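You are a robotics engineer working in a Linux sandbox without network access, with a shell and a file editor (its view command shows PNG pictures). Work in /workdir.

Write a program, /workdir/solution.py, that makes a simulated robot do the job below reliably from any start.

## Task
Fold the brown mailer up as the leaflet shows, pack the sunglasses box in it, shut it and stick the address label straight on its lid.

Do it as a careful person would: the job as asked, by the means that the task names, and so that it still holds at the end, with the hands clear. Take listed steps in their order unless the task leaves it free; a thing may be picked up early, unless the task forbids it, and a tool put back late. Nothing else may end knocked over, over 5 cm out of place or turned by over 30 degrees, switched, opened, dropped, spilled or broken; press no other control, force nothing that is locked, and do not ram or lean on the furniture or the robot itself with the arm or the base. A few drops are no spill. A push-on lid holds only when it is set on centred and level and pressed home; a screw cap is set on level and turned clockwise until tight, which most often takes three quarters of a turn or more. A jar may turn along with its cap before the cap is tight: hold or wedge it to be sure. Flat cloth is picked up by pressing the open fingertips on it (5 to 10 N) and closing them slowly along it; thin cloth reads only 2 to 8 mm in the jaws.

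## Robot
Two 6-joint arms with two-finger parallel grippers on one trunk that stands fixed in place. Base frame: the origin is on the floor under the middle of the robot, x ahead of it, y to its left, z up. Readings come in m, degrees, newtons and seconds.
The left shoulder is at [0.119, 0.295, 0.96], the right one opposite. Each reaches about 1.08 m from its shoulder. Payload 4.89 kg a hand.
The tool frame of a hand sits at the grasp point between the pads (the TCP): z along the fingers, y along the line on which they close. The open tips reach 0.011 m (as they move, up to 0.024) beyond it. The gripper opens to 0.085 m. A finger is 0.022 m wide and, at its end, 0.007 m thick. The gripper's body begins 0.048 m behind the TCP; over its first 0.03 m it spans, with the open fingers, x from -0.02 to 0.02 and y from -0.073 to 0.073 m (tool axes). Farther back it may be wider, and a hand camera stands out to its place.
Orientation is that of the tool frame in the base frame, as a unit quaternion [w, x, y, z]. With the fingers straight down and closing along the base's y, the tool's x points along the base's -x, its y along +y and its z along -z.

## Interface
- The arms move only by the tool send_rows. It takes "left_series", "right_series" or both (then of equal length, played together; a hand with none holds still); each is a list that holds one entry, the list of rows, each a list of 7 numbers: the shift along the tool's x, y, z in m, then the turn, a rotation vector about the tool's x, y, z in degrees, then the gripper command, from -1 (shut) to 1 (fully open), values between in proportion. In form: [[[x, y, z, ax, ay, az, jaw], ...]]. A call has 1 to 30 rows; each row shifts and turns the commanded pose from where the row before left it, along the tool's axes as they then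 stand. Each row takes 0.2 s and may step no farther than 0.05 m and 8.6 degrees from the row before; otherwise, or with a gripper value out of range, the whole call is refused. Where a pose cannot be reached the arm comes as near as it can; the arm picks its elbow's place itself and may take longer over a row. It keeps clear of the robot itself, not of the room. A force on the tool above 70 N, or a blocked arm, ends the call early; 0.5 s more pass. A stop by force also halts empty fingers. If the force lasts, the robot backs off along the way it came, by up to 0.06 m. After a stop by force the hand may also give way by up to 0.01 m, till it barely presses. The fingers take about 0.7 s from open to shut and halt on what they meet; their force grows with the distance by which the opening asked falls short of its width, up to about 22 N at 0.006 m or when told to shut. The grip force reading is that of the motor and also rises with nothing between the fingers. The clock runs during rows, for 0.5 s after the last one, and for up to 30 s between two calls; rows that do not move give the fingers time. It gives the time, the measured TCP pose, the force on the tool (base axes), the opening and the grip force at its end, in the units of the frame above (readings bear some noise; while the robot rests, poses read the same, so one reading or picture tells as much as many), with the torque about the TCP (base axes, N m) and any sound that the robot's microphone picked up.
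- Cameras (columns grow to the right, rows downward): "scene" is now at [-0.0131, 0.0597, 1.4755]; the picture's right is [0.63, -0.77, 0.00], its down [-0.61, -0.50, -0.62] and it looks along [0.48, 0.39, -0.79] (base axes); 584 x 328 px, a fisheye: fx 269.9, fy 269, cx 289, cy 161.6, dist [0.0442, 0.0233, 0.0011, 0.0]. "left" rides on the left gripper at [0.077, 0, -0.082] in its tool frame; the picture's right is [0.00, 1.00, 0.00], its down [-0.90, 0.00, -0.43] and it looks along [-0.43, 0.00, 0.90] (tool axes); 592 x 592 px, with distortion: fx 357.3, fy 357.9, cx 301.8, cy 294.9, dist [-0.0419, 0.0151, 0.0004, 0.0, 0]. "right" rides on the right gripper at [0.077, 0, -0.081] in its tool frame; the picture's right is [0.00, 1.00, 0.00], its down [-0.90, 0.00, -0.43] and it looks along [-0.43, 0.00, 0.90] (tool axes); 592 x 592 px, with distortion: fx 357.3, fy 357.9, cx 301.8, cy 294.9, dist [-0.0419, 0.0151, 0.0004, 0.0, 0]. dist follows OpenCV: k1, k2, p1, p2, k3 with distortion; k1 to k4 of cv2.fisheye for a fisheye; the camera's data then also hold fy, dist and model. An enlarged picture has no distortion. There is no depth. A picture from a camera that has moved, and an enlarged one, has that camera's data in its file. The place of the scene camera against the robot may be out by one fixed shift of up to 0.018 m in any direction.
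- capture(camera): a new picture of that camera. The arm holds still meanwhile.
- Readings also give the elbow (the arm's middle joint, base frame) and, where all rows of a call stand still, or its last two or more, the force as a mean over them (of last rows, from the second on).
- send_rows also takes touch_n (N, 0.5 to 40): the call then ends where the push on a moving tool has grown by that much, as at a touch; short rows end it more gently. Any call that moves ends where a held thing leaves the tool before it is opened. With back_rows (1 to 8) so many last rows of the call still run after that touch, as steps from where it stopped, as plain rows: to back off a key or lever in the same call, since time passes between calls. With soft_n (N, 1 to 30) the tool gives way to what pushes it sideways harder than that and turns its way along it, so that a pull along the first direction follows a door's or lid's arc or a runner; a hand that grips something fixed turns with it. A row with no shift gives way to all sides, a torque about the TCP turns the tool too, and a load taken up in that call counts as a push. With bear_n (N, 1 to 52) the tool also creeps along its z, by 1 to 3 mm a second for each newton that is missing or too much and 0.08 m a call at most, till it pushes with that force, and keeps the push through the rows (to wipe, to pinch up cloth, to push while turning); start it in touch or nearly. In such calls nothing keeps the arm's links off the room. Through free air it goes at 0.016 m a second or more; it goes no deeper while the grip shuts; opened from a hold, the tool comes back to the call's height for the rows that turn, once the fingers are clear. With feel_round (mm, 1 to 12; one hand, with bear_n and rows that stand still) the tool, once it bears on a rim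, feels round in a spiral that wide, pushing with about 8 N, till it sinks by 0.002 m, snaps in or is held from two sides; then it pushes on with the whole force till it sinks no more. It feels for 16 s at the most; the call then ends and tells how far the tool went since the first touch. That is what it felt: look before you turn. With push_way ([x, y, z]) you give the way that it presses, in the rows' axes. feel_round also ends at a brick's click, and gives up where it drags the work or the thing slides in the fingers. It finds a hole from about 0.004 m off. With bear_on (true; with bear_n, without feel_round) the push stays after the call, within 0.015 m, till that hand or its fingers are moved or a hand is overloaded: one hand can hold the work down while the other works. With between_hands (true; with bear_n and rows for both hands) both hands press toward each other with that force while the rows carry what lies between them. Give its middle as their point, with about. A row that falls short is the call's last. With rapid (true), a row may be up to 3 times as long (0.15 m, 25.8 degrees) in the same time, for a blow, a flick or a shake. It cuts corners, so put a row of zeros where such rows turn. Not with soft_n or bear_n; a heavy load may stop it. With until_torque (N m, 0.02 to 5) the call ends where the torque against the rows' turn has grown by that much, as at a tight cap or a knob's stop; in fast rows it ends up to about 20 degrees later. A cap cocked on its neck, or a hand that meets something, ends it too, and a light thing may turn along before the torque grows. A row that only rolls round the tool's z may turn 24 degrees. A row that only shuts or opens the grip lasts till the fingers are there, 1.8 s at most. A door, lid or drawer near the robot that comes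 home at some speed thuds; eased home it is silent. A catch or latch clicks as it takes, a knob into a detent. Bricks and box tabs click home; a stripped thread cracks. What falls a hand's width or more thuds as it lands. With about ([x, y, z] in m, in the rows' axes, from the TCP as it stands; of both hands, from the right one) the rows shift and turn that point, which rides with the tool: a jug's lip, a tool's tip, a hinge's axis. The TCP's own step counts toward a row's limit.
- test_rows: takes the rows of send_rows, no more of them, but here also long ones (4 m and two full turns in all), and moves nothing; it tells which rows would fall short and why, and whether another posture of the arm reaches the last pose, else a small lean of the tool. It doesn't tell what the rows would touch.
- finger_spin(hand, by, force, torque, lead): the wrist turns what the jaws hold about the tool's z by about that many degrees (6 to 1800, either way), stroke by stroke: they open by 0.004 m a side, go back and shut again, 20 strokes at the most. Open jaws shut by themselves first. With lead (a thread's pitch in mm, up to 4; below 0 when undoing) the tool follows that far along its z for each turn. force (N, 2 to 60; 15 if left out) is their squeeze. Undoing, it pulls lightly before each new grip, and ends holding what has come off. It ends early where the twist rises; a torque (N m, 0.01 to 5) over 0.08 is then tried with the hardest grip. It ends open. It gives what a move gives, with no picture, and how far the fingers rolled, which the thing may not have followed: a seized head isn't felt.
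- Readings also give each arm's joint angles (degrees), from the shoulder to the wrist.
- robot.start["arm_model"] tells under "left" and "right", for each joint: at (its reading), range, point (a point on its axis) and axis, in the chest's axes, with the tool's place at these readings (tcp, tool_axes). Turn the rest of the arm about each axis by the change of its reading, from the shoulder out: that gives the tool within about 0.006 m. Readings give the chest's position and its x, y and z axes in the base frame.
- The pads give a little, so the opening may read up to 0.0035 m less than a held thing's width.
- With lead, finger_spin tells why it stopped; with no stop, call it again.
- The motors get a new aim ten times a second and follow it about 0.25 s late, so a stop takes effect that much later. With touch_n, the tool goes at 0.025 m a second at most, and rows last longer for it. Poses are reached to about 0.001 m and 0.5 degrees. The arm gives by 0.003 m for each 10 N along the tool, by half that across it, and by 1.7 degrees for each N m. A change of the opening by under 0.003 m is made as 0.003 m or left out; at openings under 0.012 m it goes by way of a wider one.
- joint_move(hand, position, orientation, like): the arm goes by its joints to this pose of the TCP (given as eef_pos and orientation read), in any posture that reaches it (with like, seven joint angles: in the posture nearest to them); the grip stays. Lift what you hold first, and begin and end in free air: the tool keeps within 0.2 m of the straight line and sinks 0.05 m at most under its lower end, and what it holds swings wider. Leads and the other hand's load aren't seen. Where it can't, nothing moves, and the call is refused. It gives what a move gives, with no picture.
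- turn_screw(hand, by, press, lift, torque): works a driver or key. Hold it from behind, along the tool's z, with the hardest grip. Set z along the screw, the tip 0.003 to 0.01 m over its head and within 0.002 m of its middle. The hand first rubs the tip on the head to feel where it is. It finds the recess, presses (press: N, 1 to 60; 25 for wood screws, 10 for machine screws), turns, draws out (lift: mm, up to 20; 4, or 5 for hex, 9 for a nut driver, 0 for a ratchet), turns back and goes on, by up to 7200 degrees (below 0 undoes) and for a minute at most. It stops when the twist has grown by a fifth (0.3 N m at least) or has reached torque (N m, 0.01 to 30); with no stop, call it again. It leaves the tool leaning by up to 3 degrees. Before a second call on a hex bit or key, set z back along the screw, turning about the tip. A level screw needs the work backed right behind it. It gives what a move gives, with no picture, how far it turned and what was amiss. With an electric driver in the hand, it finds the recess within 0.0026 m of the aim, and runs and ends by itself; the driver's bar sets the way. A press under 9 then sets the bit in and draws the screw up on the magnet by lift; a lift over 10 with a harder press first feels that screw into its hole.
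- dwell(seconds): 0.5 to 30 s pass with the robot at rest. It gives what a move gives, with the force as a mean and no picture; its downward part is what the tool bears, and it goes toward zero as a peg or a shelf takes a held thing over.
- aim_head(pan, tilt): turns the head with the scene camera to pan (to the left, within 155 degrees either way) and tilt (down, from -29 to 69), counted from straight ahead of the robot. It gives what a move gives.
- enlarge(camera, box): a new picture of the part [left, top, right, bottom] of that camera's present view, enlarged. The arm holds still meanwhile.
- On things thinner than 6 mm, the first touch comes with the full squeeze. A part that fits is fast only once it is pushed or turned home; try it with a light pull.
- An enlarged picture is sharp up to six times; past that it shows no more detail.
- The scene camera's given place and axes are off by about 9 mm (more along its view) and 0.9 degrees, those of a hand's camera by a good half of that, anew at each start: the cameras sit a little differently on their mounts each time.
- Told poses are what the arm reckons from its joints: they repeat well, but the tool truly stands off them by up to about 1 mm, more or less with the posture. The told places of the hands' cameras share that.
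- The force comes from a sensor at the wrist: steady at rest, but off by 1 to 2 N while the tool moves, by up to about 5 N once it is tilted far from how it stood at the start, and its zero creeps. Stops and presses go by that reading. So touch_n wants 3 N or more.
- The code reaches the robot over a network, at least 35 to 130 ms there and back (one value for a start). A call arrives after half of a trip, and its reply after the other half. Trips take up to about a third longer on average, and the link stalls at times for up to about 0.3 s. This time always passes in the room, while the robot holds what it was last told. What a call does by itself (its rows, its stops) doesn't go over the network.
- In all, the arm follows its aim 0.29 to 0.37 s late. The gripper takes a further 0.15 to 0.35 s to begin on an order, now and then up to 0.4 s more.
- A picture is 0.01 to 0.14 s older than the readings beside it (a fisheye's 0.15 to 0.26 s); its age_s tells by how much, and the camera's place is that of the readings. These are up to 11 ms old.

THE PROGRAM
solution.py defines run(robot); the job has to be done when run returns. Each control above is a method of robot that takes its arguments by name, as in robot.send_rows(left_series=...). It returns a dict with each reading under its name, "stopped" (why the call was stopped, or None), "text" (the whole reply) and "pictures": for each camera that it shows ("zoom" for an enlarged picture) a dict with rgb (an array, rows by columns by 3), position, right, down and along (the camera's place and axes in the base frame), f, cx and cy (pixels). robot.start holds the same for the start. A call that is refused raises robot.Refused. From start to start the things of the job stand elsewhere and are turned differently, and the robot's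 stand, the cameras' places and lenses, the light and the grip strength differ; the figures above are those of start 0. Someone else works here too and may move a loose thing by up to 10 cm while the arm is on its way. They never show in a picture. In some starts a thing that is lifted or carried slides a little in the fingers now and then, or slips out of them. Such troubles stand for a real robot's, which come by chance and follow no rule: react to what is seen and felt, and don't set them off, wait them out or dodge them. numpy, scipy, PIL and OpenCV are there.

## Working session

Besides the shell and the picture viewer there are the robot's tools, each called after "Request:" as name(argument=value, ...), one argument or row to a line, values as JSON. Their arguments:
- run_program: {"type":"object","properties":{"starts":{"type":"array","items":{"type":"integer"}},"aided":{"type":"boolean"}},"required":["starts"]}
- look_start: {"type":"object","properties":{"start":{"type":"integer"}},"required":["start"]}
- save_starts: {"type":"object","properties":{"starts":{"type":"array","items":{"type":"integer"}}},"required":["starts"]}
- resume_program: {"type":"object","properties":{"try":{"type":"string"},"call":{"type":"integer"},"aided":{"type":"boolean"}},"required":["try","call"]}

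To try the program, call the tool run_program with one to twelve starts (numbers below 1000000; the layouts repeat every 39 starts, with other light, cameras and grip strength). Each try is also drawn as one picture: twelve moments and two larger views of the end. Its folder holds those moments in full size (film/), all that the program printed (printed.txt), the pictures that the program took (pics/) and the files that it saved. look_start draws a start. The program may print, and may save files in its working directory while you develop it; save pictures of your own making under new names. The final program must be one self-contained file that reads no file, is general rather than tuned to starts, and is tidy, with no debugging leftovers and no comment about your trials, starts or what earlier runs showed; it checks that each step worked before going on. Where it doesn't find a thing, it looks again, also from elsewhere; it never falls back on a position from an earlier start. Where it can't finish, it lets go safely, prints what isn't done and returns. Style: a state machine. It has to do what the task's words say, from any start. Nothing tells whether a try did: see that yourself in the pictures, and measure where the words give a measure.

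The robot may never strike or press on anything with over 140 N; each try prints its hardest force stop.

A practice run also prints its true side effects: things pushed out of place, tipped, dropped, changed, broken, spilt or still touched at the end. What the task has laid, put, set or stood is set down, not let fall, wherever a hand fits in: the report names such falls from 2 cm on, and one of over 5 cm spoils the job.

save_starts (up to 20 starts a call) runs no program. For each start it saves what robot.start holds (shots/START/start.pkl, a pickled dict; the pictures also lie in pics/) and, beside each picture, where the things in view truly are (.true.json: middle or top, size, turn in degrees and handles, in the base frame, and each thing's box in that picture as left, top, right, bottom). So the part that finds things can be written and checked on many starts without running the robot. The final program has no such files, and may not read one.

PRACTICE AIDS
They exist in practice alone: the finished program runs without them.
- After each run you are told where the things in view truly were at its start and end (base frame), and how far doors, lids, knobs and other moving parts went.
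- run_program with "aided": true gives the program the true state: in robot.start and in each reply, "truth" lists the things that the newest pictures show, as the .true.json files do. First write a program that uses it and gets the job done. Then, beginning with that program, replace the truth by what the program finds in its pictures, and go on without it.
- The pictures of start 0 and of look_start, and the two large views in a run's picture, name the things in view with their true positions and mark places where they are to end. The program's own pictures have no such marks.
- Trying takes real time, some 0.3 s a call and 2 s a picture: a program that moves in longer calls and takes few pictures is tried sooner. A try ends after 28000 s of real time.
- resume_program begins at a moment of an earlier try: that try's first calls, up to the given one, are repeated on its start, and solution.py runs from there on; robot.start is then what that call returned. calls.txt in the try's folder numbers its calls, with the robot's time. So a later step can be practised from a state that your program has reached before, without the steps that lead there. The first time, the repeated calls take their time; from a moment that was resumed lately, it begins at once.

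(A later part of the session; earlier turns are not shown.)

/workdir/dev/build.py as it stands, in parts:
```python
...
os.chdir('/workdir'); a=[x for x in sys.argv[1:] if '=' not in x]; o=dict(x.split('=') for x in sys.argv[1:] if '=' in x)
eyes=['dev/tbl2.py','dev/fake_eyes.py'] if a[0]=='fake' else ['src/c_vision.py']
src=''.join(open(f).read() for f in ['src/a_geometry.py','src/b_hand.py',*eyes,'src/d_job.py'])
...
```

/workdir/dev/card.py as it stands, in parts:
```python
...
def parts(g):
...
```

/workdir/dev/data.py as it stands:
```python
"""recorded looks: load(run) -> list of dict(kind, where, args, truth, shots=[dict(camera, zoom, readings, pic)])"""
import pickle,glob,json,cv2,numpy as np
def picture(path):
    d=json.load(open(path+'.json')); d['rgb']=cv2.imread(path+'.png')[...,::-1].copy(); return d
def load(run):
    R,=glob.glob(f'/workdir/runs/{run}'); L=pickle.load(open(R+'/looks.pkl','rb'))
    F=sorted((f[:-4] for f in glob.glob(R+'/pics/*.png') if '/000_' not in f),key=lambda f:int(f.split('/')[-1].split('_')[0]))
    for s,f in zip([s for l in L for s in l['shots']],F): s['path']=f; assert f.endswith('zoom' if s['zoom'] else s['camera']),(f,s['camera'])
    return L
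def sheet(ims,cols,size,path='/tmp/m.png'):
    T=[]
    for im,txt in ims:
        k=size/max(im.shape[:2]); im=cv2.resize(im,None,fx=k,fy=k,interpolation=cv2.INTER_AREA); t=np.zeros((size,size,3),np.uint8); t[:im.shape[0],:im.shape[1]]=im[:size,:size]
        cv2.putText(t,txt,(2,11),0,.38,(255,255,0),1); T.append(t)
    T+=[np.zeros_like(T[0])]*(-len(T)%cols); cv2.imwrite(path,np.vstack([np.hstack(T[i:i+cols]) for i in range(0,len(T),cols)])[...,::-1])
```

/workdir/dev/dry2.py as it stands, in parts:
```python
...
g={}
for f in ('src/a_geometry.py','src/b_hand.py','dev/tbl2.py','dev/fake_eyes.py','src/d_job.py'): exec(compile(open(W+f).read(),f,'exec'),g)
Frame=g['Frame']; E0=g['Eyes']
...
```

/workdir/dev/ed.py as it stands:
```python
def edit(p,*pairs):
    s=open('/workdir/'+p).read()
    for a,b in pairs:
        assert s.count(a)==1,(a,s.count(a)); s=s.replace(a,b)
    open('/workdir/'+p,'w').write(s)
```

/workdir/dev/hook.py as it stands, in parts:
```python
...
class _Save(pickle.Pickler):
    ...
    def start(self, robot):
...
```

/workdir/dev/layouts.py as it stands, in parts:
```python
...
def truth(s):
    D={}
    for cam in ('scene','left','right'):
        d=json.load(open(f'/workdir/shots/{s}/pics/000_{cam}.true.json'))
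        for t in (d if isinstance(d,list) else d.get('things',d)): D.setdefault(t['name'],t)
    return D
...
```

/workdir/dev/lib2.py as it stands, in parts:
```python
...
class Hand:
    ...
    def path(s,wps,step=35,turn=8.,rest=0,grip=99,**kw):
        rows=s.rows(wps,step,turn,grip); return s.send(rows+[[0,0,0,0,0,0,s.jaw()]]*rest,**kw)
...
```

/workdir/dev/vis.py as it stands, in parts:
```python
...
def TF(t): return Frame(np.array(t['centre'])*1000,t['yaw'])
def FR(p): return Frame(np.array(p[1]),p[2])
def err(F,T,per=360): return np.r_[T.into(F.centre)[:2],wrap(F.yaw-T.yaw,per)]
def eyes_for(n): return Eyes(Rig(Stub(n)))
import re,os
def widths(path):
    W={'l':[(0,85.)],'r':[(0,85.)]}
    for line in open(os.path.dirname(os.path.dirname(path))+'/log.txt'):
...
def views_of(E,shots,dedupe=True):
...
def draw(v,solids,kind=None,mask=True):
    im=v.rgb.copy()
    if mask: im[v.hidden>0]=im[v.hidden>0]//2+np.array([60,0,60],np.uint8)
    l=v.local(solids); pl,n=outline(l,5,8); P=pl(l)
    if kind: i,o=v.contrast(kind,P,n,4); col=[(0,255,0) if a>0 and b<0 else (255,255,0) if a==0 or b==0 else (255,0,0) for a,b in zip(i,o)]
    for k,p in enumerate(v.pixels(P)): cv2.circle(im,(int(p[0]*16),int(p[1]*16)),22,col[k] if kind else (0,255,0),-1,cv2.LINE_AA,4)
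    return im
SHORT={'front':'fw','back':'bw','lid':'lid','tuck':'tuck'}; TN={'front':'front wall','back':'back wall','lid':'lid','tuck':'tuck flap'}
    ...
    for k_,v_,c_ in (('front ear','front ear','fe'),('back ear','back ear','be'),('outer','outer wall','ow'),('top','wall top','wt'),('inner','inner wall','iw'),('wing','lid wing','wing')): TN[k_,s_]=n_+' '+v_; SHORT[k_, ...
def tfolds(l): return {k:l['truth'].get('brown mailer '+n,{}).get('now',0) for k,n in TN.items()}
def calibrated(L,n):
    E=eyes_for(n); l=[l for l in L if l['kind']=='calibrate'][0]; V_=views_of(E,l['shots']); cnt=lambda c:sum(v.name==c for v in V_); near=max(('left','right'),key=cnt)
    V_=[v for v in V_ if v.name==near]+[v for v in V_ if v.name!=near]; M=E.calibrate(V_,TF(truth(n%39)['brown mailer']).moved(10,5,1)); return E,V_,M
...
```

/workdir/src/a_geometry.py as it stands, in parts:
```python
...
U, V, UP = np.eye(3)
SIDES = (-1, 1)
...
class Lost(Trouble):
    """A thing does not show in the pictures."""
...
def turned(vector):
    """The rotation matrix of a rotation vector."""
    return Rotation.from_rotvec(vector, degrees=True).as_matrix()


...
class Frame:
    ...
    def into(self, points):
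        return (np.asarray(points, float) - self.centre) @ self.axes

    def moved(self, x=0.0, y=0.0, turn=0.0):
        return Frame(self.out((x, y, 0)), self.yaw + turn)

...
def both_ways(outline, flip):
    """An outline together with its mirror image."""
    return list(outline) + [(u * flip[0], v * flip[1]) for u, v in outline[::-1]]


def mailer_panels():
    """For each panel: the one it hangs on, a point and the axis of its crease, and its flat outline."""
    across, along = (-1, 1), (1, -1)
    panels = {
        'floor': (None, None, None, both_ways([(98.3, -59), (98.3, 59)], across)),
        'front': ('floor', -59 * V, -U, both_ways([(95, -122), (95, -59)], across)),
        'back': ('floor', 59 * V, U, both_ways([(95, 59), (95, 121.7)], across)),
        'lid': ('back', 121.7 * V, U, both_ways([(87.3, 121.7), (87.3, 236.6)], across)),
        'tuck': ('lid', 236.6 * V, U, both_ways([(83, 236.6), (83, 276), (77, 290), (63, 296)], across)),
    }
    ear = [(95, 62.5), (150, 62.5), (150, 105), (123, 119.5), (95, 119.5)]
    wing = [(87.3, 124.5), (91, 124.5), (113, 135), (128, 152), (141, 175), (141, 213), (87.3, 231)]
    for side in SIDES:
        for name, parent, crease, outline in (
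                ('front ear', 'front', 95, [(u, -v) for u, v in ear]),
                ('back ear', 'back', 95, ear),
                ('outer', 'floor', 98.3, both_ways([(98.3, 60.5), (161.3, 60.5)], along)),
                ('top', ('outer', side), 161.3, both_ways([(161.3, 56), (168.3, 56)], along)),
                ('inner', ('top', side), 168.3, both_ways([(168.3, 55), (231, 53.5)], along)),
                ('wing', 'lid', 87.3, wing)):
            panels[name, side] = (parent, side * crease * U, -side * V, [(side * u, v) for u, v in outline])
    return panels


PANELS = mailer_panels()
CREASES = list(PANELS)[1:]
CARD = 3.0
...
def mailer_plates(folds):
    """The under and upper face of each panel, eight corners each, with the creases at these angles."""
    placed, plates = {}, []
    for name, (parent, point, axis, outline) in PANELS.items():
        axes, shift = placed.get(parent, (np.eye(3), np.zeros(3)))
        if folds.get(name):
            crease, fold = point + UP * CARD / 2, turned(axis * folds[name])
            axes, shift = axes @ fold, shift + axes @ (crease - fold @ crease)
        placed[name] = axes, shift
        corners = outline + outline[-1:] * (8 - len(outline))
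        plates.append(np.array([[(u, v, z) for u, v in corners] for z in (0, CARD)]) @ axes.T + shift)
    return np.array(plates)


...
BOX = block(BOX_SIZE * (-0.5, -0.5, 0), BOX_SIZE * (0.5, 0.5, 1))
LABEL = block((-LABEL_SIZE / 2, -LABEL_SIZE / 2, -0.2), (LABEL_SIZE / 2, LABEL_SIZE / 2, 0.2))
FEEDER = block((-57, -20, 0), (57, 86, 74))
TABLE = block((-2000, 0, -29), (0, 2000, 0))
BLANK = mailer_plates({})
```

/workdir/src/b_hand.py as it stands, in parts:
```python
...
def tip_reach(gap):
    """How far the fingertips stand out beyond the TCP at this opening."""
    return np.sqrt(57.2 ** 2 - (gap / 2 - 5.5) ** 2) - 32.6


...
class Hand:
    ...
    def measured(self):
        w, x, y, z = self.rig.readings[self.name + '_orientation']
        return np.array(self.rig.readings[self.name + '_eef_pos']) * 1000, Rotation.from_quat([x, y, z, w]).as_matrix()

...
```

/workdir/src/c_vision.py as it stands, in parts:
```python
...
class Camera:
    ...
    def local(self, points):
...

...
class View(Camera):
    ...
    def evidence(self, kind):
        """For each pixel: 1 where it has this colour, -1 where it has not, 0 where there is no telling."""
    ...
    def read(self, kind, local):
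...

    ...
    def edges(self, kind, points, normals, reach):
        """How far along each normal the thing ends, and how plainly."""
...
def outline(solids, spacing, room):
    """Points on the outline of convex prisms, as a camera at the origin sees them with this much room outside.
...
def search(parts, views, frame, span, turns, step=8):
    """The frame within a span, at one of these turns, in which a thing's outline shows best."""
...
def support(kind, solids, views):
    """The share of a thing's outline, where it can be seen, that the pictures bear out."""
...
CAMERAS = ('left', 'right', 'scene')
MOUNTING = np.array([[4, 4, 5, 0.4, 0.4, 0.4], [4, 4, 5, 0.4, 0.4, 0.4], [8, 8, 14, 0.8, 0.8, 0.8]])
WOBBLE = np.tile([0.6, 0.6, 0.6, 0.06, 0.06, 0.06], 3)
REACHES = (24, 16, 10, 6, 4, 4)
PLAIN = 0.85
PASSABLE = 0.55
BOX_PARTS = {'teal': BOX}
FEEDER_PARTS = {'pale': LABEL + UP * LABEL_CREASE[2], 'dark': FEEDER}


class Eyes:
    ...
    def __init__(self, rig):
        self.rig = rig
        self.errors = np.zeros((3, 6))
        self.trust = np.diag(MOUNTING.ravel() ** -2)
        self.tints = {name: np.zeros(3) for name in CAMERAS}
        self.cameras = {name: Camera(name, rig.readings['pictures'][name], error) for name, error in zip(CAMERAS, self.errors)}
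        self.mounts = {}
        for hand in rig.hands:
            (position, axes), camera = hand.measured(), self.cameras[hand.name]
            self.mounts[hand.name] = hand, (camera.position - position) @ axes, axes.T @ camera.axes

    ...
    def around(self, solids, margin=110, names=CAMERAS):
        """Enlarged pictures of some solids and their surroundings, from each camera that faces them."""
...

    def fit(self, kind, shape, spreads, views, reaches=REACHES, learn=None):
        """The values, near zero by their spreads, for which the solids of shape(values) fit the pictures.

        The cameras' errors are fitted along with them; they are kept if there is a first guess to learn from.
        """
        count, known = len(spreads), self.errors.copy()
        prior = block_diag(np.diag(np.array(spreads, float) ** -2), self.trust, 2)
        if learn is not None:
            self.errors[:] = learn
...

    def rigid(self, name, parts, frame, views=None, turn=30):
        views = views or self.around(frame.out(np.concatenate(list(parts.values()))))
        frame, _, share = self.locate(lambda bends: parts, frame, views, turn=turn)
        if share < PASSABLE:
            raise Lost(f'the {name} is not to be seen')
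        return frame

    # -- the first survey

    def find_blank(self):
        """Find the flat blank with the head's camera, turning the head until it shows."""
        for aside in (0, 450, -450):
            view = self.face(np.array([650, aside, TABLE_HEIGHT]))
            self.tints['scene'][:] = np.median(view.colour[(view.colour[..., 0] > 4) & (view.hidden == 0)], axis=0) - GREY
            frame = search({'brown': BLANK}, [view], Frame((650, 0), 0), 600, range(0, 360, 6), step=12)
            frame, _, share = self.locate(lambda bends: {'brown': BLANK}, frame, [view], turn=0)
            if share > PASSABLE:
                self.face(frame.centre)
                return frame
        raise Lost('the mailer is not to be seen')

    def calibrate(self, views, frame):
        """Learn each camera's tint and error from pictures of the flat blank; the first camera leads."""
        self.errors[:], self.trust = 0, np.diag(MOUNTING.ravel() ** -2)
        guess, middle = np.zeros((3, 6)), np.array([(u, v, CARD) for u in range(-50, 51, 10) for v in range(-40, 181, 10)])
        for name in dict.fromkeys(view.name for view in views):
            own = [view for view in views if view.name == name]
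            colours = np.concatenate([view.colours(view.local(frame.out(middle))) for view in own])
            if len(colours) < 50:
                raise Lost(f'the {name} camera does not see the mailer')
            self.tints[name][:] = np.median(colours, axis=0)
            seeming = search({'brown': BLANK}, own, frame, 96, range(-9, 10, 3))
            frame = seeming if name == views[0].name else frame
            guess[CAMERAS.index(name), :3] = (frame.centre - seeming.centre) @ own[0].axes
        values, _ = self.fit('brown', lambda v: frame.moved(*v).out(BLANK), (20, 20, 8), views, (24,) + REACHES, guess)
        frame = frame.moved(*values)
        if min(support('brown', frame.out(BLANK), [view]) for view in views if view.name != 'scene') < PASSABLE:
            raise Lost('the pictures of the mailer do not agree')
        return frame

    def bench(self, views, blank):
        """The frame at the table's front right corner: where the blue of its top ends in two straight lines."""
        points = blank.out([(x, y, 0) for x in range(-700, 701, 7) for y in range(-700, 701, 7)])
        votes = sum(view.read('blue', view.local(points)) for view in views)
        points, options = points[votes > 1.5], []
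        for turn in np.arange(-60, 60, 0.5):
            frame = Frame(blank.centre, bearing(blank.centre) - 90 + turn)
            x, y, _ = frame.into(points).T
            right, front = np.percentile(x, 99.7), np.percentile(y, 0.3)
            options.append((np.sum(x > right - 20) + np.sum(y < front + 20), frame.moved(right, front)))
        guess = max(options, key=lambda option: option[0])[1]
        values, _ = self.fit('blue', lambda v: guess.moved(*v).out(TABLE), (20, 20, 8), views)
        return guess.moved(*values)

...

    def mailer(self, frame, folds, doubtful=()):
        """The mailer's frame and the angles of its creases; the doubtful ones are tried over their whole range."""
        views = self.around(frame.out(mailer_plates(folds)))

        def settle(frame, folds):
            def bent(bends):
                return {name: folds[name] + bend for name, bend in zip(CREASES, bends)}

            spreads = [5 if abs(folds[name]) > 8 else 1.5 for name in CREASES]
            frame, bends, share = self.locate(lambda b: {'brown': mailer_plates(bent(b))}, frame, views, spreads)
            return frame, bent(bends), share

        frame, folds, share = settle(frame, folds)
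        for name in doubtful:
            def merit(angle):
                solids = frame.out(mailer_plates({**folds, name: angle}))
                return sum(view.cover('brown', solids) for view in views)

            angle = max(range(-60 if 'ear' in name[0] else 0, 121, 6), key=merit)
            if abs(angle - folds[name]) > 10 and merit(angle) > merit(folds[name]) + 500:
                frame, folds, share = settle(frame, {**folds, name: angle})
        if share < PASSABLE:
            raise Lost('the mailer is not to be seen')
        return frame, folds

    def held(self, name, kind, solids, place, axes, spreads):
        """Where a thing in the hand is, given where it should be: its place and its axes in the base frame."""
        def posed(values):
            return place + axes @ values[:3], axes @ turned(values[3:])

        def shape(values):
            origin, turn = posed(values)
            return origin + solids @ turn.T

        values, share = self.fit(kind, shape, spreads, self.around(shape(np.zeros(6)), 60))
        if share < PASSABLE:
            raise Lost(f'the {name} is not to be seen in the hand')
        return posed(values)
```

```bash
cd /workdir && cat > /tmp/l.py <<'E'
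exec(open('/workdir/dev/vis.py').read())
np.set_printoptions(precision=2)
P0=dict(PANELS)
names=['u side crease','u outer len','u inner len','u ear crease','u ear len','u wing crease','u wing len','u tuck','v floor','v front len','v back len','v lid len','v tuck len','v side half','crease z','table z','ear lo','ear hi']
def plates(folds,m):
    placed,out={},[]
    def vv(v): return np.interp(v,(-122,-59,59,121.7,236.6,296),(-122-m[8]-m[9],-59-m[8],59+m[8],121.7+m[8]+m[10],236.6+m[8]+m[10]+m[11],296+m[8]+m[10]+m[11]+m[12]))
    for name,(parent,point,axis,ol) in P0.items():
        k=name if isinstance(name,str) else name[0]
        kn={'outer':((98.3,161.3),(m[0],m[0]+m[1])),'top':((0,1),(m[0]+m[1],)*2),'inner':((168.3,231),(m[0]+m[1],m[0]+m[1]+m[2])),'floor':((0,1),(m[0],)*2),'front':((0,1),(m[3],)*2),'back':((0,1),(m[3],)*2),'lid':((0,1),(m[5],)*2),'tuck':((0,1),(m[7],)*2),'wing':((87.3,141),(m[5],m[5]+m[6]))}.get(k,((95,150),(m[3],m[3]+m[4])))
        def w(u,v): return (u+np.sign(u)*np.interp(abs(u),*kn), v+np.sign(v)*m[13] if k in('outer','top','inner') else vv(v)+(np.sign(v)*np.interp(abs(v),(62.5,119.5),(m[16],m[17])) if 'ear' in k else 0))
        axes,shift=placed.get(parent,(np.eye(3),np.zeros(3)))
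        if folds.get(name):
            cr=np.r_[w(*point[:2]),CARD/2+m[14]]; fo=turned(axis*folds[name]); axes,shift=axes@fo,shift+axes@(cr-fo@cr)
        placed[name]=axes,shift; c=ol+ol[-1:]*(8-len(ol))
        out.append(np.array([[(*w(u,v),z) for u,v in c] for z in(0,CARD)])@axes.T+shift+UP*m[15])
    return np.array(out)
RUNS=[]
for run,n,last in (('043_start11',11,41),('043_start31',31,17),('042_start0',0,30),('042_start8',8,18)):
    L=load(run); E,V0,M=calibrated(L,n); D=[(V0,TF(truth(n)['brown mailer']),{k:0 for k in CREASES})]
    for i,l in enumerate(L[5:last],5):
        if l['kind']=='mailer' and l['shots'] and (tfolds(l)['back']>10 or i%4==0): D.append((views_of(E,l['shots']),TF(l['truth']['brown mailer']),tfolds(l)))
    for Vs,_,_ in D:
        for v in Vs: v.evidence('brown'); v.colour=v.rgb=None
    RUNS.append((E,D,E.errors.copy()))
NM=len(names); NL=sum(len(D) for _,D,_ in RUNS); N=NM+3+18*4+3*NL; X=np.zeros(N)
for r,(E,D,c) in enumerate(RUNS): X[NM+3+18*r:NM+21+18*r]=c.ravel()
pri=np.r_[[1.5]*15,.3,1.5,1.5,1,.01,.01,np.tile(MOUNTING.ravel(),4),np.tile([.5,.5,.3],NL)]**-2.
for reach in (10,6,4,4,4):
    H=np.diag(pri); g=-pri*X; k=0; ss=sw=0
    for r,(E,D,_) in enumerate(RUNS):
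        E.errors[:]=X[NM+3+18*r:NM+21+18*r].reshape(3,6)
        for Vs,T,f in D:
            o=NM+3+72+3*k; k+=1; sh=lambda m,p:T.moved(*p).out(plates(f,m)); S=sh(X[:NM],X[o:o+3])
            sl=[(sh(X[:NM]+d,X[o:o+3])-S)*10 for d in np.eye(NM)/10]+[(sh(X[:NM],X[o:o+3]+d)-S)*10 for d in np.eye(3)/10]
            for v in Vs:
                lo=v.local(S); pl,nr=outline(lo,5,reach); P=pl(lo); fd,w=v.edges('brown',P,nr,reach); J=np.zeros((len(P),N)); A=np.transpose([(pl(s)@v.axes*nr).sum(1) for s in sl])
                J[:,:NM]=A[:,:NM]; J[:,o:o+3]=A[:,NM:]; c=NM+3+18*r+6*CAMERAS.index(v.name); J[:,c:c+6]=np.c_[-nr,np.radians(np.cross(nr,P))]; J[:,NM]=P[:,2]/v.focal[0]; J[:,NM+1+(v.name=='scene')]=(nr[:,:2]*P[:,:2]).sum(1)/100
                R=fd-J[:,NM:NM+3]@X[NM:NM+3]; w=w/2/(1+(P[:,2]/v.focal[0])**2)/(1+(R/(reach/2))**2)**2; H+=(J.T*w)@J; g+=(J.T*w)@R; ss+=(w*R*R).sum(); sw+=w.sum()
    X+=np.linalg.solve(H,g); print('rms %.2f'%np.sqrt(ss/sw))
sd=np.sqrt(np.diag(np.linalg.inv(H)))
for a,b,c in zip(names+['swell px','f hand','f scene'],X,sd): print('%s %.2f+-%.2f'%(a,b,c),end='; ')
print()
for r,(E,D,c) in enumerate(RUNS): print(X[NM+3+18*r:NM+21+18*r].reshape(3,6)-c)
pickle.dump([X[NM+3+18*r:NM+21+18*r].reshape(3,6) for r in range(4)],open('/tmp/true_err.pkl','wb'))
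E
python /tmp/l.py
```

```text
rms 1.58
rms 0.66
rms 0.56
rms 0.56
rms 0.56
u side crease 0.41+-0.11; u outer len 0.90+-0.16; u inner len -2.17+-0.13; u ear crease -0.50+-0.14; u ear len 0.44+-0.14; u wing crease -1.02+-0.15; u wing len 0.76+-0.17; u tuck -0.59+-0.10; v floor 0.60+-0.06; v front len -0.59+-0.08; v back len -0.26+-0.11; v lid len -0.72+-0.14; v tuck len -1.53+-0.12; v side half 0.44+-0.05; crease z -0.51+-0.04; table z 0.89+-0.10; ear lo 0.25+-0.18; ear hi -0.58+-0.07; swell px -0.36+-0.03; f hand 0.00+-0.01; f scene -0.00+-0.01; 
[[ 1.27  1.23  2.79  0.18 -0.05 -0.17]
 [ 1.29  3.16  4.97  0.23 -0.09 -0.04]
 [ 0.67 -6.7   7.91 -0.19 -0.11 -0.13]]
[[ 4.36  0.72  3.3   0.13 -0.37  0.22]
 [ 1.46  0.38  2.55  0.08 -0.26  0.37]
 [-8.87 -2.23  5.36 -0.14  0.45  0.29]]
[[ 0.38  2.37  2.98  0.32  0.04 -0.19]
 [-0.47  1.07  5.58  0.12  0.1  -0.11]
 [ 7.86 -0.59  7.2   0.04 -0.39 -0.08]]
[[-1.17 -1.69  3.75 -0.07  0.08  0.06]
 [ 0.38 -1.2   1.73 -0.07 -0.03 -0.01]
 [-2.43 -1.16  6.53 -0.05  0.1  -0.01]]
```

```bash
cd /workdir && python - <<'E'
import sys; sys.path.insert(0,'/workdir/dev')
from ed import edit
s=open('src/a_geometry.py').read()
a=s.index("    across, along = (-1, 1)"); b=s.index("    return panels")
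s=s[:a]+'''    across, along = (-1, 1), (1, -1)
    panels = {
        'floor': (None, None, None, both_ways([(98.7, -59.6), (98.7, 59.6)], across)),
        'front': ('floor', -59.6 * V, -U, both_ways([(94.5, -122), (94.5, -59.6)], across)),
        'back': ('floor', 59.6 * V, U, both_ways([(94.5, 59.6), (94.5, 122)], across)),
        'lid': ('back', 122 * V, U, both_ways([(86.3, 122), (86.3, 236.2)], across)),
        'tuck': ('lid', 236.2 * V, U, both_ways([(82.4, 236.2), (82.4, 275), (76.4, 288.3), (62.4, 294.1)], across)),
    }
    ear = [(94.5, 63.3), (150, 63.3), (150, 104.8), (123, 119.2), (94.5, 119.2)]
    wing = [(86.3, 124.8), (90, 124.8), (112.4, 135.2), (127.6, 152), (140.7, 175), (140.7, 212.8), (86.3, 230.6)]
    for side in SIDES:
        for name, parent, crease, outline in (
                ('front ear', 'front', 94.5, [(u, -v) for u, v in ear]),
                ('back ear', 'back', 94.5, ear),
                ('outer', 'floor', 98.7, both_ways([(98.7, 61), (162.6, 61)], along)),
                ('top', ('outer', side), 162.6, both_ways([(162.6, 56.4), (169.6, 56.4)], along)),
                ('inner', ('top', side), 169.6, both_ways([(169.6, 55.4), (230.1, 54)], along)),
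                ('wing', 'lid', 86.3, wing)):
            panels[name, side] = (parent, side * crease * U, -side * V, [(side * u, v) for u, v in outline])
'''+s[b:]
open('src/a_geometry.py','w').write(s)
edit('src/a_geometry.py',("point + UP * CARD / 2, turned","point + UP * CARD / 3, turned"),("import re\n","import re\nfrom collections import namedtuple\n"))
s=open('src/c_vision.py').read()
a=s.index("    def fit(self"); b=s.index("    # -- the first survey")
s=s[:a]+'''    def fit(self, kind, shape, spreads, views, reaches=REACHES, first_errors=None):
        """The values, near zero by their spreads, for which the solids of shape(values) fit the pictures.

        The cameras' errors are fitted along with them, and so is a margin that blur adds to every outline.
        """
        count, known = len(spreads), self.errors.copy()
        prior = block_diag(np.diag(np.array(spreads, float) ** -2), np.linalg.inv(self.doubt + WOBBLE), 2)
        if first_errors is not None:
            self.errors[:] = first_errors
        state = np.r_[np.zeros(count), (self.errors - known).ravel(), 0]
        for reach in reaches:
            solids = shape(state[:count])
            slopes = [(shape(state[:count] + nudge) - solids) * 10 for nudge in np.eye(count) / 10]
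            rows, offsets, weights = [np.zeros((0, len(state)))], [[]], [[]]
            for view in views:
                local = view.local(solids)
                place, normals = outline(local, 5, reach)
                points, first = place(local), count + 6 * CAMERAS.index(view.name)
                found, plainness = view.edges(kind, points, normals, reach)
                row = np.zeros((len(points), len(state)))
                row[:, :count] = np.transpose([np.sum(place(slope) @ view.axes * normals, axis=1) for slope in slopes])
                row[:, first:first + 6] = np.c_[-normals, np.radians(np.cross(normals, points))]
                row[:, -1] = grain = points[:, 2] / view.focal[0]
                rows.append(row)
                offsets.append(found - state[-1] * grain)
                weights.append(plainness / 2 / (1 + grain ** 2))
            rows, offsets, weights = (np.concatenate(lot) for lot in (rows, offsets, weights))
            change, tolerance = np.zeros(len(state)), reach * 2
            for _ in range(5):
                weighted = rows.T * weights / (1 + ((offsets - rows @ change) / tolerance) ** 2) ** 2
                information = weighted @ rows + prior
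                change = np.linalg.solve(information, weighted @ offsets - prior @ state)
                tolerance = max(tolerance / 2, reach / 3)
            state += change
            self.errors[:] = known + state[count:-1].reshape(3, 6)
        share = support(kind, shape(state[:count]), views)
        self.errors[:] = known
        return Fit(state[:count], share, state[count:-1], np.linalg.inv(information)[count:-1, count:-1])

    def learn(self, fit):
        """Keep that part of the cameras' fitted errors which lies in their mounts."""
        gain = self.doubt @ np.linalg.inv(self.doubt + WOBBLE)
        self.errors += (gain @ fit.camera_change).reshape(3, 6)
        self.doubt = self.doubt + gain @ (fit.camera_doubt - self.doubt - WOBBLE) @ gain.T

    def locate(self, parts, frame, views, spreads=(), turn=30):
        """Fit a thing where it is expected and, unless it shows plainly there, also where it may have been put.

        parts(bends) gives its solids by their colour; the first colour is fitted.
        """
        unbent = parts(np.zeros(len(spreads)))
        kind = next(iter(unbent))

        def settle(start):
            fit = self.fit(kind, lambda v: start.moved(*v[:3]).out(parts(v[3:])[kind]), (20, 20, 8, *spreads), views)
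            return start.moved(*fit.values[:3]), fit

        frame_here, here = settle(frame)
        if here.share < PLAIN:
            frame_there, there = settle(search(unbent, views, frame, 120, range(-turn, turn + 1, 6)))
            if there.share > here.share + 0.05:
                return frame_there, there
        return frame_here, here

    def rigid(self, name, parts, frame, views=None, turn=30):
        views = views or self.around(frame.out(np.concatenate(list(parts.values()))))
        frame, fit = self.locate(lambda bends: parts, frame, views, turn=turn)
        if fit.share < PASSABLE:
            raise Lost(f'the {name} is not to be seen')
        return frame

'''+s[b:]
open('src/c_vision.py','w').write(s)
edit('src/c_vision.py',
("MOUNTING = np.array([[4, 4, 5, 0.4, 0.4, 0.4], [4, 4, 5, 0.4, 0.4, 0.4], [8, 8, 14, 0.8, 0.8, 0.8]])\nWOBBLE = np.tile([0.6, 0.6, 0.6, 0.06, 0.06, 0.06], 3)\n",
 "MOUNTING = np.diag([3, 3, 6, 0.3, 0.3, 0.3] * 2 + [10, 10, 14, 0.7, 0.7, 0.7]) ** 2\nWOBBLE = np.diag([0.6, 0.6, 0.6, 0.06, 0.06, 0.06] * 3) ** 2\n"),
("'dark': FEEDER}\n","'dark': FEEDER}\nFit = namedtuple('Fit', 'values share camera_change camera_doubt')\n"),
("        self.errors = np.zeros((3, 6))\n        self.trust = np.diag(MOUNTING.ravel() ** -2)\n","        self.errors, self.doubt = np.zeros((3, 6)), MOUNTING\n"),
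("            frame, _, share = self.locate(lambda bends: {'brown': BLANK}, frame, [view], turn=0)\n            if share > PASSABLE:","            frame, fit = self.locate(lambda bends: {'brown': BLANK}, frame, [view], turn=0)\n            if fit.share > PASSABLE:"),
("self.errors[:], self.trust = 0, np.diag(MOUNTING.ravel() ** -2)","self.errors[:], self.doubt = 0, MOUNTING"),
('''        values, _ = self.fit('brown', lambda v: frame.moved(*v).out(BLANK), (20, 20, 8), views, (24,) + REACHES, guess)
        frame = frame.moved(*values)
''','''        fit = self.fit('brown', lambda v: frame.moved(*v).out(BLANK), (20, 20, 8), views, (24,) + REACHES, guess)
        self.learn(fit)
        frame = frame.moved(*fit.values)
'''),
('''        values, _ = self.fit('blue', lambda v: guess.moved(*v).out(TABLE), (20, 20, 8), views)
        return guess.moved(*values)''','''        return guess.moved(*self.fit('blue', lambda v: guess.moved(*v).out(TABLE), (20, 20, 8), views).values)'''),
('''            frame, bends, share = self.locate(lambda b: {'brown': mailer_plates(bent(b))}, frame, views, spreads)
            return frame, bent(bends), share

        frame, folds, share = settle(frame, folds)
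''','''            frame, fit = self.locate(lambda bends: {'brown': mailer_plates(bent(bends))}, frame, views, spreads)
            return frame, bent(fit.values[3:]), fit

        frame, folds, fit = settle(frame, folds)
'''),
('''                frame, folds, share = settle(frame, {**folds, name: angle})
        if share < PASSABLE:
            raise Lost('the mailer is not to be seen')
''','''                frame, folds, fit = settle(frame, {**folds, name: angle})
        if fit.share < PASSABLE:
            raise Lost('the mailer is not to be seen')
        if fit.share > PLAIN:
            self.learn(fit)
'''),
('''        values, share = self.fit(kind, shape, spreads, self.around(shape(np.zeros(6)), 60))
        if share < PASSABLE:''','''        fit = self.fit(kind, shape, spreads, self.around(shape(np.zeros(6)), 60))
        if fit.share < PASSABLE:'''),("return posed(values)\n","return posed(fit.values)\n"))
E
cat > dev/replay.py <<'E'
exec(open('/workdir/dev/vis.py').read())
verbose='-v' in sys.argv
for learn in ((1,) if verbose else (0,1)):
  for run,n,last in (('043_start11',11,41),('043_start31',31,18),('042_start0',0,30),('042_start8',8,18)):
    L=load(run); E,_,M=calibrated(L,n); ER=[]
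    if not learn: E.learn=lambda f:None
    for i,l in enumerate(L[5:last],5):
        V_=views_of(E,l['shots']); E.around=lambda *a,**k:V_; E.shares=[]; t0=time.time()
        if not V_: continue
        if l['kind']=='mailer':
            f0={k:l['args'][1].get(k,0) for k in CREASES}; F,f=E.mailer(FR(l['args'][0]),f0); T=TF(l['truth']['brown mailer']); tf=tfolds(l); ER.append(err(F,T))
            if verbose: print(i,l['where'].split('<')[1].split(':')[0],err(F,T),E.shares,' '.join('%s%.0f/%.0f(%.0f)'%(SHORT[k],f[k],tf[k],f0[k]) for k in CREASES if abs(f[k]-tf[k])>3.5))
        elif l['kind'] in('box','feeder'):
            F=getattr(E,l['kind'])(FR(l['args'][0])); print('  ',l['kind'],err(F,TF(l['truth']['sunglasses box' if l['kind']=='box' else 'address label']),180),E.shares)
    ER=np.array(ER); print(learn,run,'cal',err(M,TF(truth(n)['brown mailer'])),'rms',np.sqrt((ER**2).mean(0)).round(2).tolist(),'max',abs(ER).max(0))
E
python dev/replay.py
```

```text
   box [-1.   0.4  0.1] [0.95]
   box [-1.3  0.5 -0.2] [0.96]
   box [-1.1  0.8 -0.1] [0.92]
   feeder [ 2.2 -1.2 -0.6] [0.86]
0 043_start11 cal [ 0.9 -0.3 -0.1] rms [2.14, 1.19, 0.36] max [4.7 2.3 0.9]
0 043_start31 cal [ 1.6 -0.6  0.2] rms [2.46, 0.37, 0.25] max [3.5 0.8 0.6]
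0 042_start0 cal [ 0.8  0.3 -0.4] rms [0.87, 0.84, 0.39] max [1.6 1.9 0.7]
   box [0.5 0.9 0.3] [0.95]
   box [1.4 1.1 0.3] [0.95]
0 042_start8 cal [-0.3  1.3  0.4] rms [0.51, 0.61, 0.37] max [1.2 1.4 0.6]
   box [-0.5 -0.6  0.1] [0.96]
   box [-0.8 -0.5 -0.2] [0.96]
   box [-1.1  0.4 -0.1] [0.92]
   feeder [ 1.4 -1.2 -0.6] [0.86]
1 043_start11 cal [ 0.9 -0.3 -0.1] rms [1.51, 1.08, 0.35] max [3.8 2.1 0.8]
1 043_start31 cal [ 1.6 -0.6  0.2] rms [2.1, 0.53, 0.27] max [3.  1.5 0.5]
1 042_start0 cal [ 0.8  0.3 -0.4] rms [0.88, 0.74, 0.35] max [1.5 1.7 0.7]
   box [0.5 0.9 0.3] [0.95]
   box [1.4 1.1 0.3] [0.95]
1 042_start8 cal [-0.3  1.3  0.4] rms [0.5, 0.57, 0.38] max [1.1 1.4 0.5]
```

```bash
cd /workdir && cat > /tmp/l.py <<'E'
exec(open('/workdir/dev/vis.py').read())
L=load('043_start11'); E,_,M=calibrated(L,11); ims=[]
for i,l in enumerate(L[5:],5):
    if l['kind']!='mailer': continue
    V_=views_of(E,l['shots']); E.around=lambda *a,**k:V_; E.shares=[]
    f0={k:l['args'][1].get(k,0) for k in CREASES}; F,f=E.mailer(FR(l['args'][0]),f0); T=TF(l['truth']['brown mailer']); print(i,err(F,T),end=' ')
    if i in(14,18,35):
        for v in V_: ims.append((draw(v,F.out(mailer_plates(f)),'brown',False),'%d %s'%(i,v.name)))
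print(E.errors.round(2).tolist()); sheet(ims,3,470)
E
rm /tmp/m.png; python /tmp/l.py
```

```text
5 [ 1.3 -0.4 -0.1] 6 [ 0.3 -0.9  0.3] 7 [ 0.6 -1.2  0.3] 8 [ 1.5 -0.7  0. ] 9 [ 0.9 -1.3  0.3] 10 [-0.2  0.7  0.1] 11 [-0.8  0.9 -0.1] 12 [-0.5  0.5  0.4] 13 [ 1.3 -0.6  0.5] 14 [0.2 1.3 0.3] 15 [0.2 0.3 0.6] 16 [-0.1  0.4  0.1] 17 [-0.   0.2  0.2] 18 [-0.1  1.4 -0.1] 19 [-0.2  1.3  0.1] 20 [0.1 1.1 0.2] 21 [ 0.1 -1.2 -0.5] 22 [-0.4 -1.8 -0.7] 23 [ 0.7 -2.1 -0.8] 24 [-0.3 -1.6  0.2] 25 [ 0.  -1.5  0.2] 26 [-1.4 -0.6 -0.2] 27 [-0.8 -1.6  0.1] 28 [ 2.3  0.9 -0.6] 32 [-0.2  1.2 -0.5] 33 [-0.3  0.7 -0.4] 34 [ 2.1  1.5 -0.2] 35 [ 3.8  0.4 -0.1] 38 [ 3.7  0.3 -0.1] 39 [3.2 0.3 0.5] 40 [3.2 1.1 0.5] [[2.45, 3.41, 2.1, -0.17, -0.34, 0.05], [1.99, -0.37, 3.33, 0.38, -0.15, -0.25], [11.61, -1.41, -8.03, 0.4, 0.08, 0.14]]
```

View /tmp/m.png

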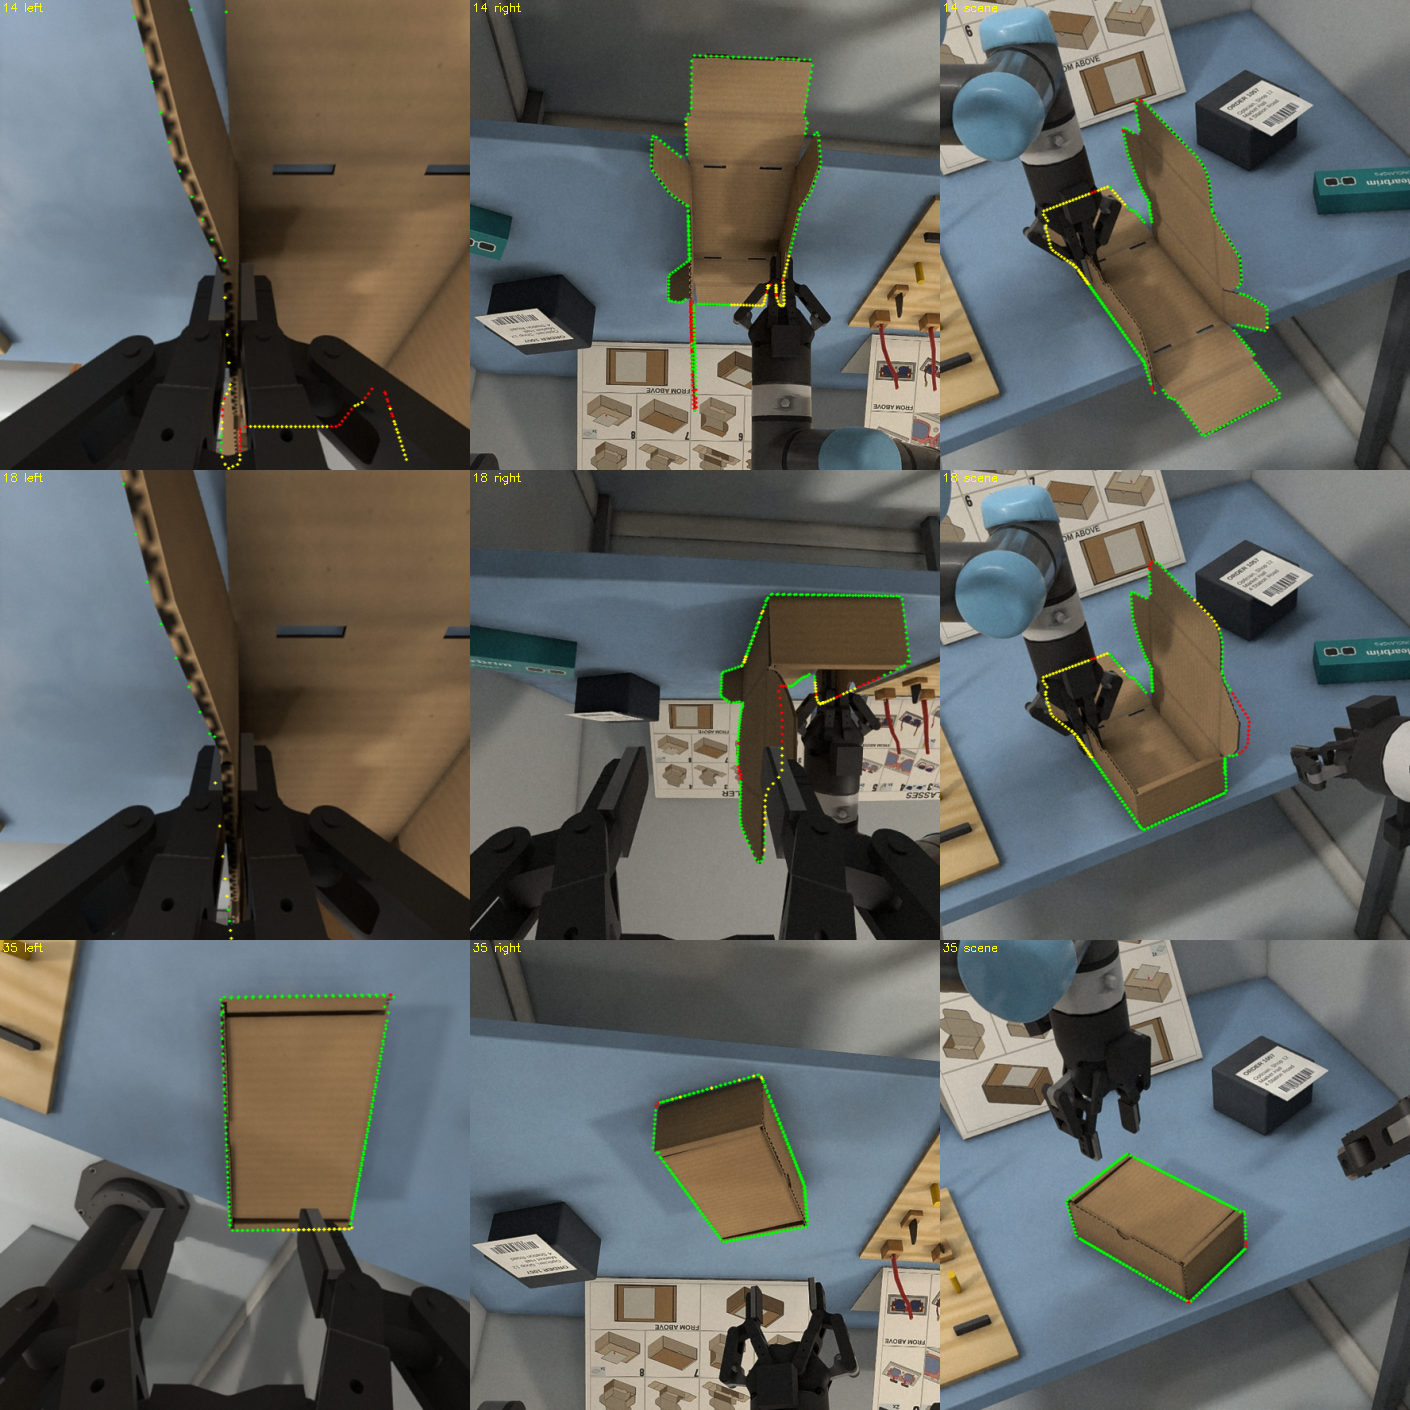

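```bash
cd /workdir && python - <<'E'
import sys; sys.path.insert(0,'/workdir/dev')
from ed import edit
s=open('src/c_vision.py').read()
a=s.index("    def held(self")
s=s[:a]+'''    def posed(self, name, kind, solids, place, axes, spreads, sideways=(0,)):
        """Where a thing off the table is, given where it should be: its place and its axes in the base frame."""
        def pose(values):
            return place + axes @ values[:3], axes @ turned(values[3:])

        def shape(values):
            origin, turn = pose(values)
            return origin + solids @ turn.T

        views, options = self.around(shape(np.zeros(6)), 50), []
        for start in (np.r_[shift, np.zeros(5)] for shift in sideways):
            fit = self.fit(kind, lambda values: shape(start + values), spreads, views, REACHES[1:])
            options.append((fit.share, start + fit.values))
        share, values = max(options, key=lambda option: option[0])
        if share < PASSABLE:
            raise Lost(f'the {name} is not where it should be')
        return pose(values)

    def shows(self, kind, points):
        """The greatest share of these points that has a colour in any one picture."""
        return max((np.mean(view.read(kind, view.local(points)) > 0) for view in self.around(points, 30)), default=0)
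'''
open('src/c_vision.py','w').write(s)
edit('src/c_vision.py',
('''    def mailer(self, frame, folds, doubtful=()):''','''    def mailer(self, frame, folds, doubtful=(), names=CAMERAS):'''),
("        views = self.around(frame.out(mailer_plates(folds)))\n","        views = self.around(frame.out(mailer_plates(folds)), names=names)\n        locked = [side for side in SIDES if folds['inner', side] > 80]\n        spreads = [0.3 if name[1] in locked and name[0] != 'wing' else 5 if abs(folds[name]) > 5 else 2.5 for name in CREASES]\n"),
("            spreads = [5 if abs(folds[name]) > 8 else 1.5 for name in CREASES]\n",""))
E
cat > /tmp/l.py <<'E'
exec(open('/workdir/dev/vis.py').read())
L=load('043_start11'); E,_,M=calibrated(L,11); ims=[]; H=E.rig.hands[0]
for i,l in enumerate(L[5:],5):
    V_=views_of(E,l['shots']); E.around=lambda *a,**k:V_; E.shares=[]
    if l['kind']=='mailer':
        f0={k:l['args'][1].get(k,0) for k in CREASES}; F,f=E.mailer(FR(l['args'][0]),f0); T=TF(l['truth']['brown mailer']); tf=tfolds(l)
        if i>17: print(i,err(F,T),E.shares,' '.join('%s%.0f/%.0f'%(SHORT[k],f[k],tf[k]) for k in CREASES if abs(f[k]-tf[k])>3.5),end='; ')
    pos,ax=H.measured(); tip=pos+ax[:,2]*tip_reach(H.width); E.shares=[]
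    if i==32:
        A=ax@np.diag([1,-1,-1.]); p,R=E.posed('box','teal',BOX,tip+ax[:,2]*22,A,(15,1,6,1,8,1),(0,-25,25)); print('\nheld',(p-tip)@A,Rotation.from_matrix(A.T@R).as_rotvec(degrees=True),E.shares,(p+R[:,2]*18),l['truth']['sunglasses box'])
        ims+=[(draw(v,p+BOX@R.T,'teal',False),v.name) for v in V_]
    if i==33: print('\npacked',E.shows('teal',F.out([(u,v,39) for u in range(-70,71,7) for v in range(-15,31,5)])))
    if i==37:
        A=F.axes@np.c_[U,-UP,V]; g=l['args'][2]; p,R=E.posed('label','pale',LABEL,tip+F.axes@(g[0],0,-g[1]),A,(6,6,2,3,1,6)); print('\nhang',(p-tip)@F.axes,Rotation.from_matrix(A.T@R).as_rotvec(degrees=True),E.shares,p,l['out'],l['truth']['address label'])
        ims+=[(draw(v,p+LABEL@R.T,'pale',False),v.name) for v in V_]
    if i==40:
        p,R=E.posed('label','pale',LABEL,F.out((15,1.5,65)),F.axes,(8,8,1,.5,.5,6)); print('\nstuck',F.into(p),Rotation.from_matrix(F.axes.T@R).as_rotvec(degrees=True),E.shares,p,l['truth']['address label'])
        ims+=[(draw(v,p+LABEL@R.T,'pale',False),v.name) for v in V_]
sheet(ims,3,400)
E
rm /tmp/m.png; python /tmp/l.py
```

```text
18 [-0.3  1.3 -0.2] [0.94] rwt90/80 riw90/99; 19 [-0.5  1.2  0.1] [0.93] ; 20 [0.1 1.  0.2] [0.97] ; 21 [ 0.  -1.3 -0.5] [0.92] ; 22 [-0.4 -1.7 -0.7] [0.87] ; 23 [ 0.7 -2.1 -0.8] [0.91] ; 24 [-0.2 -1.6  0.2] [0.93] ; 25 [ 0.1 -1.5  0.1] [0.93] ; 26 [-1.  -0.6 -0.3] [0.9] ; 27 [-0.7 -1.5  0.1] [0.91] ; 28 [ 1.8  1.3 -0.6] [0.96] rwing92/88; 32 [-0.3  1.  -0.4] [0.21, 0.84] ; 
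held [ -1.4   0.7 -13.3] [-0.2  0.2 -0. ] [0.8, 0.8, 0.8] [564.6 364.1 876.6] {'name': 'sunglasses box', 'centre': [0.564, 0.364, 0.876], 'size': [0.155, 0.054, 0.036], 'yaw': -96.0, 'tilt': 13, 'foot_top_z': [0.853, 0.9], 'call': 271}
33 [-0.1  0.8 -0.3] [0.96] ; 
packed 0.8523809523809524
34 [ 0.7  1.7 -0.2] [0.96] ; 35 [ 1.8  1.4 -0.1] [0.98] ; 
hang [ 36.2   1.4 -28.7] [-0.3 -0.3 -1.5] [0.59] [717.  328.4 916. ] [np.float64(38.22792936894601), np.float64(27.872077543109494), np.float64(1.1764705882352857)] {'name': 'address label', 'centre': [0.716, 0.328, 0.916], 'size': [0.1, 0.1, 0.0], 'yaw': -109.0, 'tilt': 90, 'foot_top_z': [0.865, 0.968], 'call': 320}
38 [ 1.3  1.3 -0. ] [0.95] ; 39 [0.8 0.7 0.5] [0.96] ; 40 [0.5 1.6 0.5] [0.95] ; 
stuck [13.1  0.8 65.2] [ 0.9 -0.2 -1.1] [0.92] [671.2 347.3 805.2] {'name': 'address label', 'centre': [0.671, 0.348, 0.804], 'size': [0.1, 0.1, 0.0], 'yaw': -109.0, 'tilt': 2, 'foot_top_z': [0.802, 0.806], 'call': 378}
```

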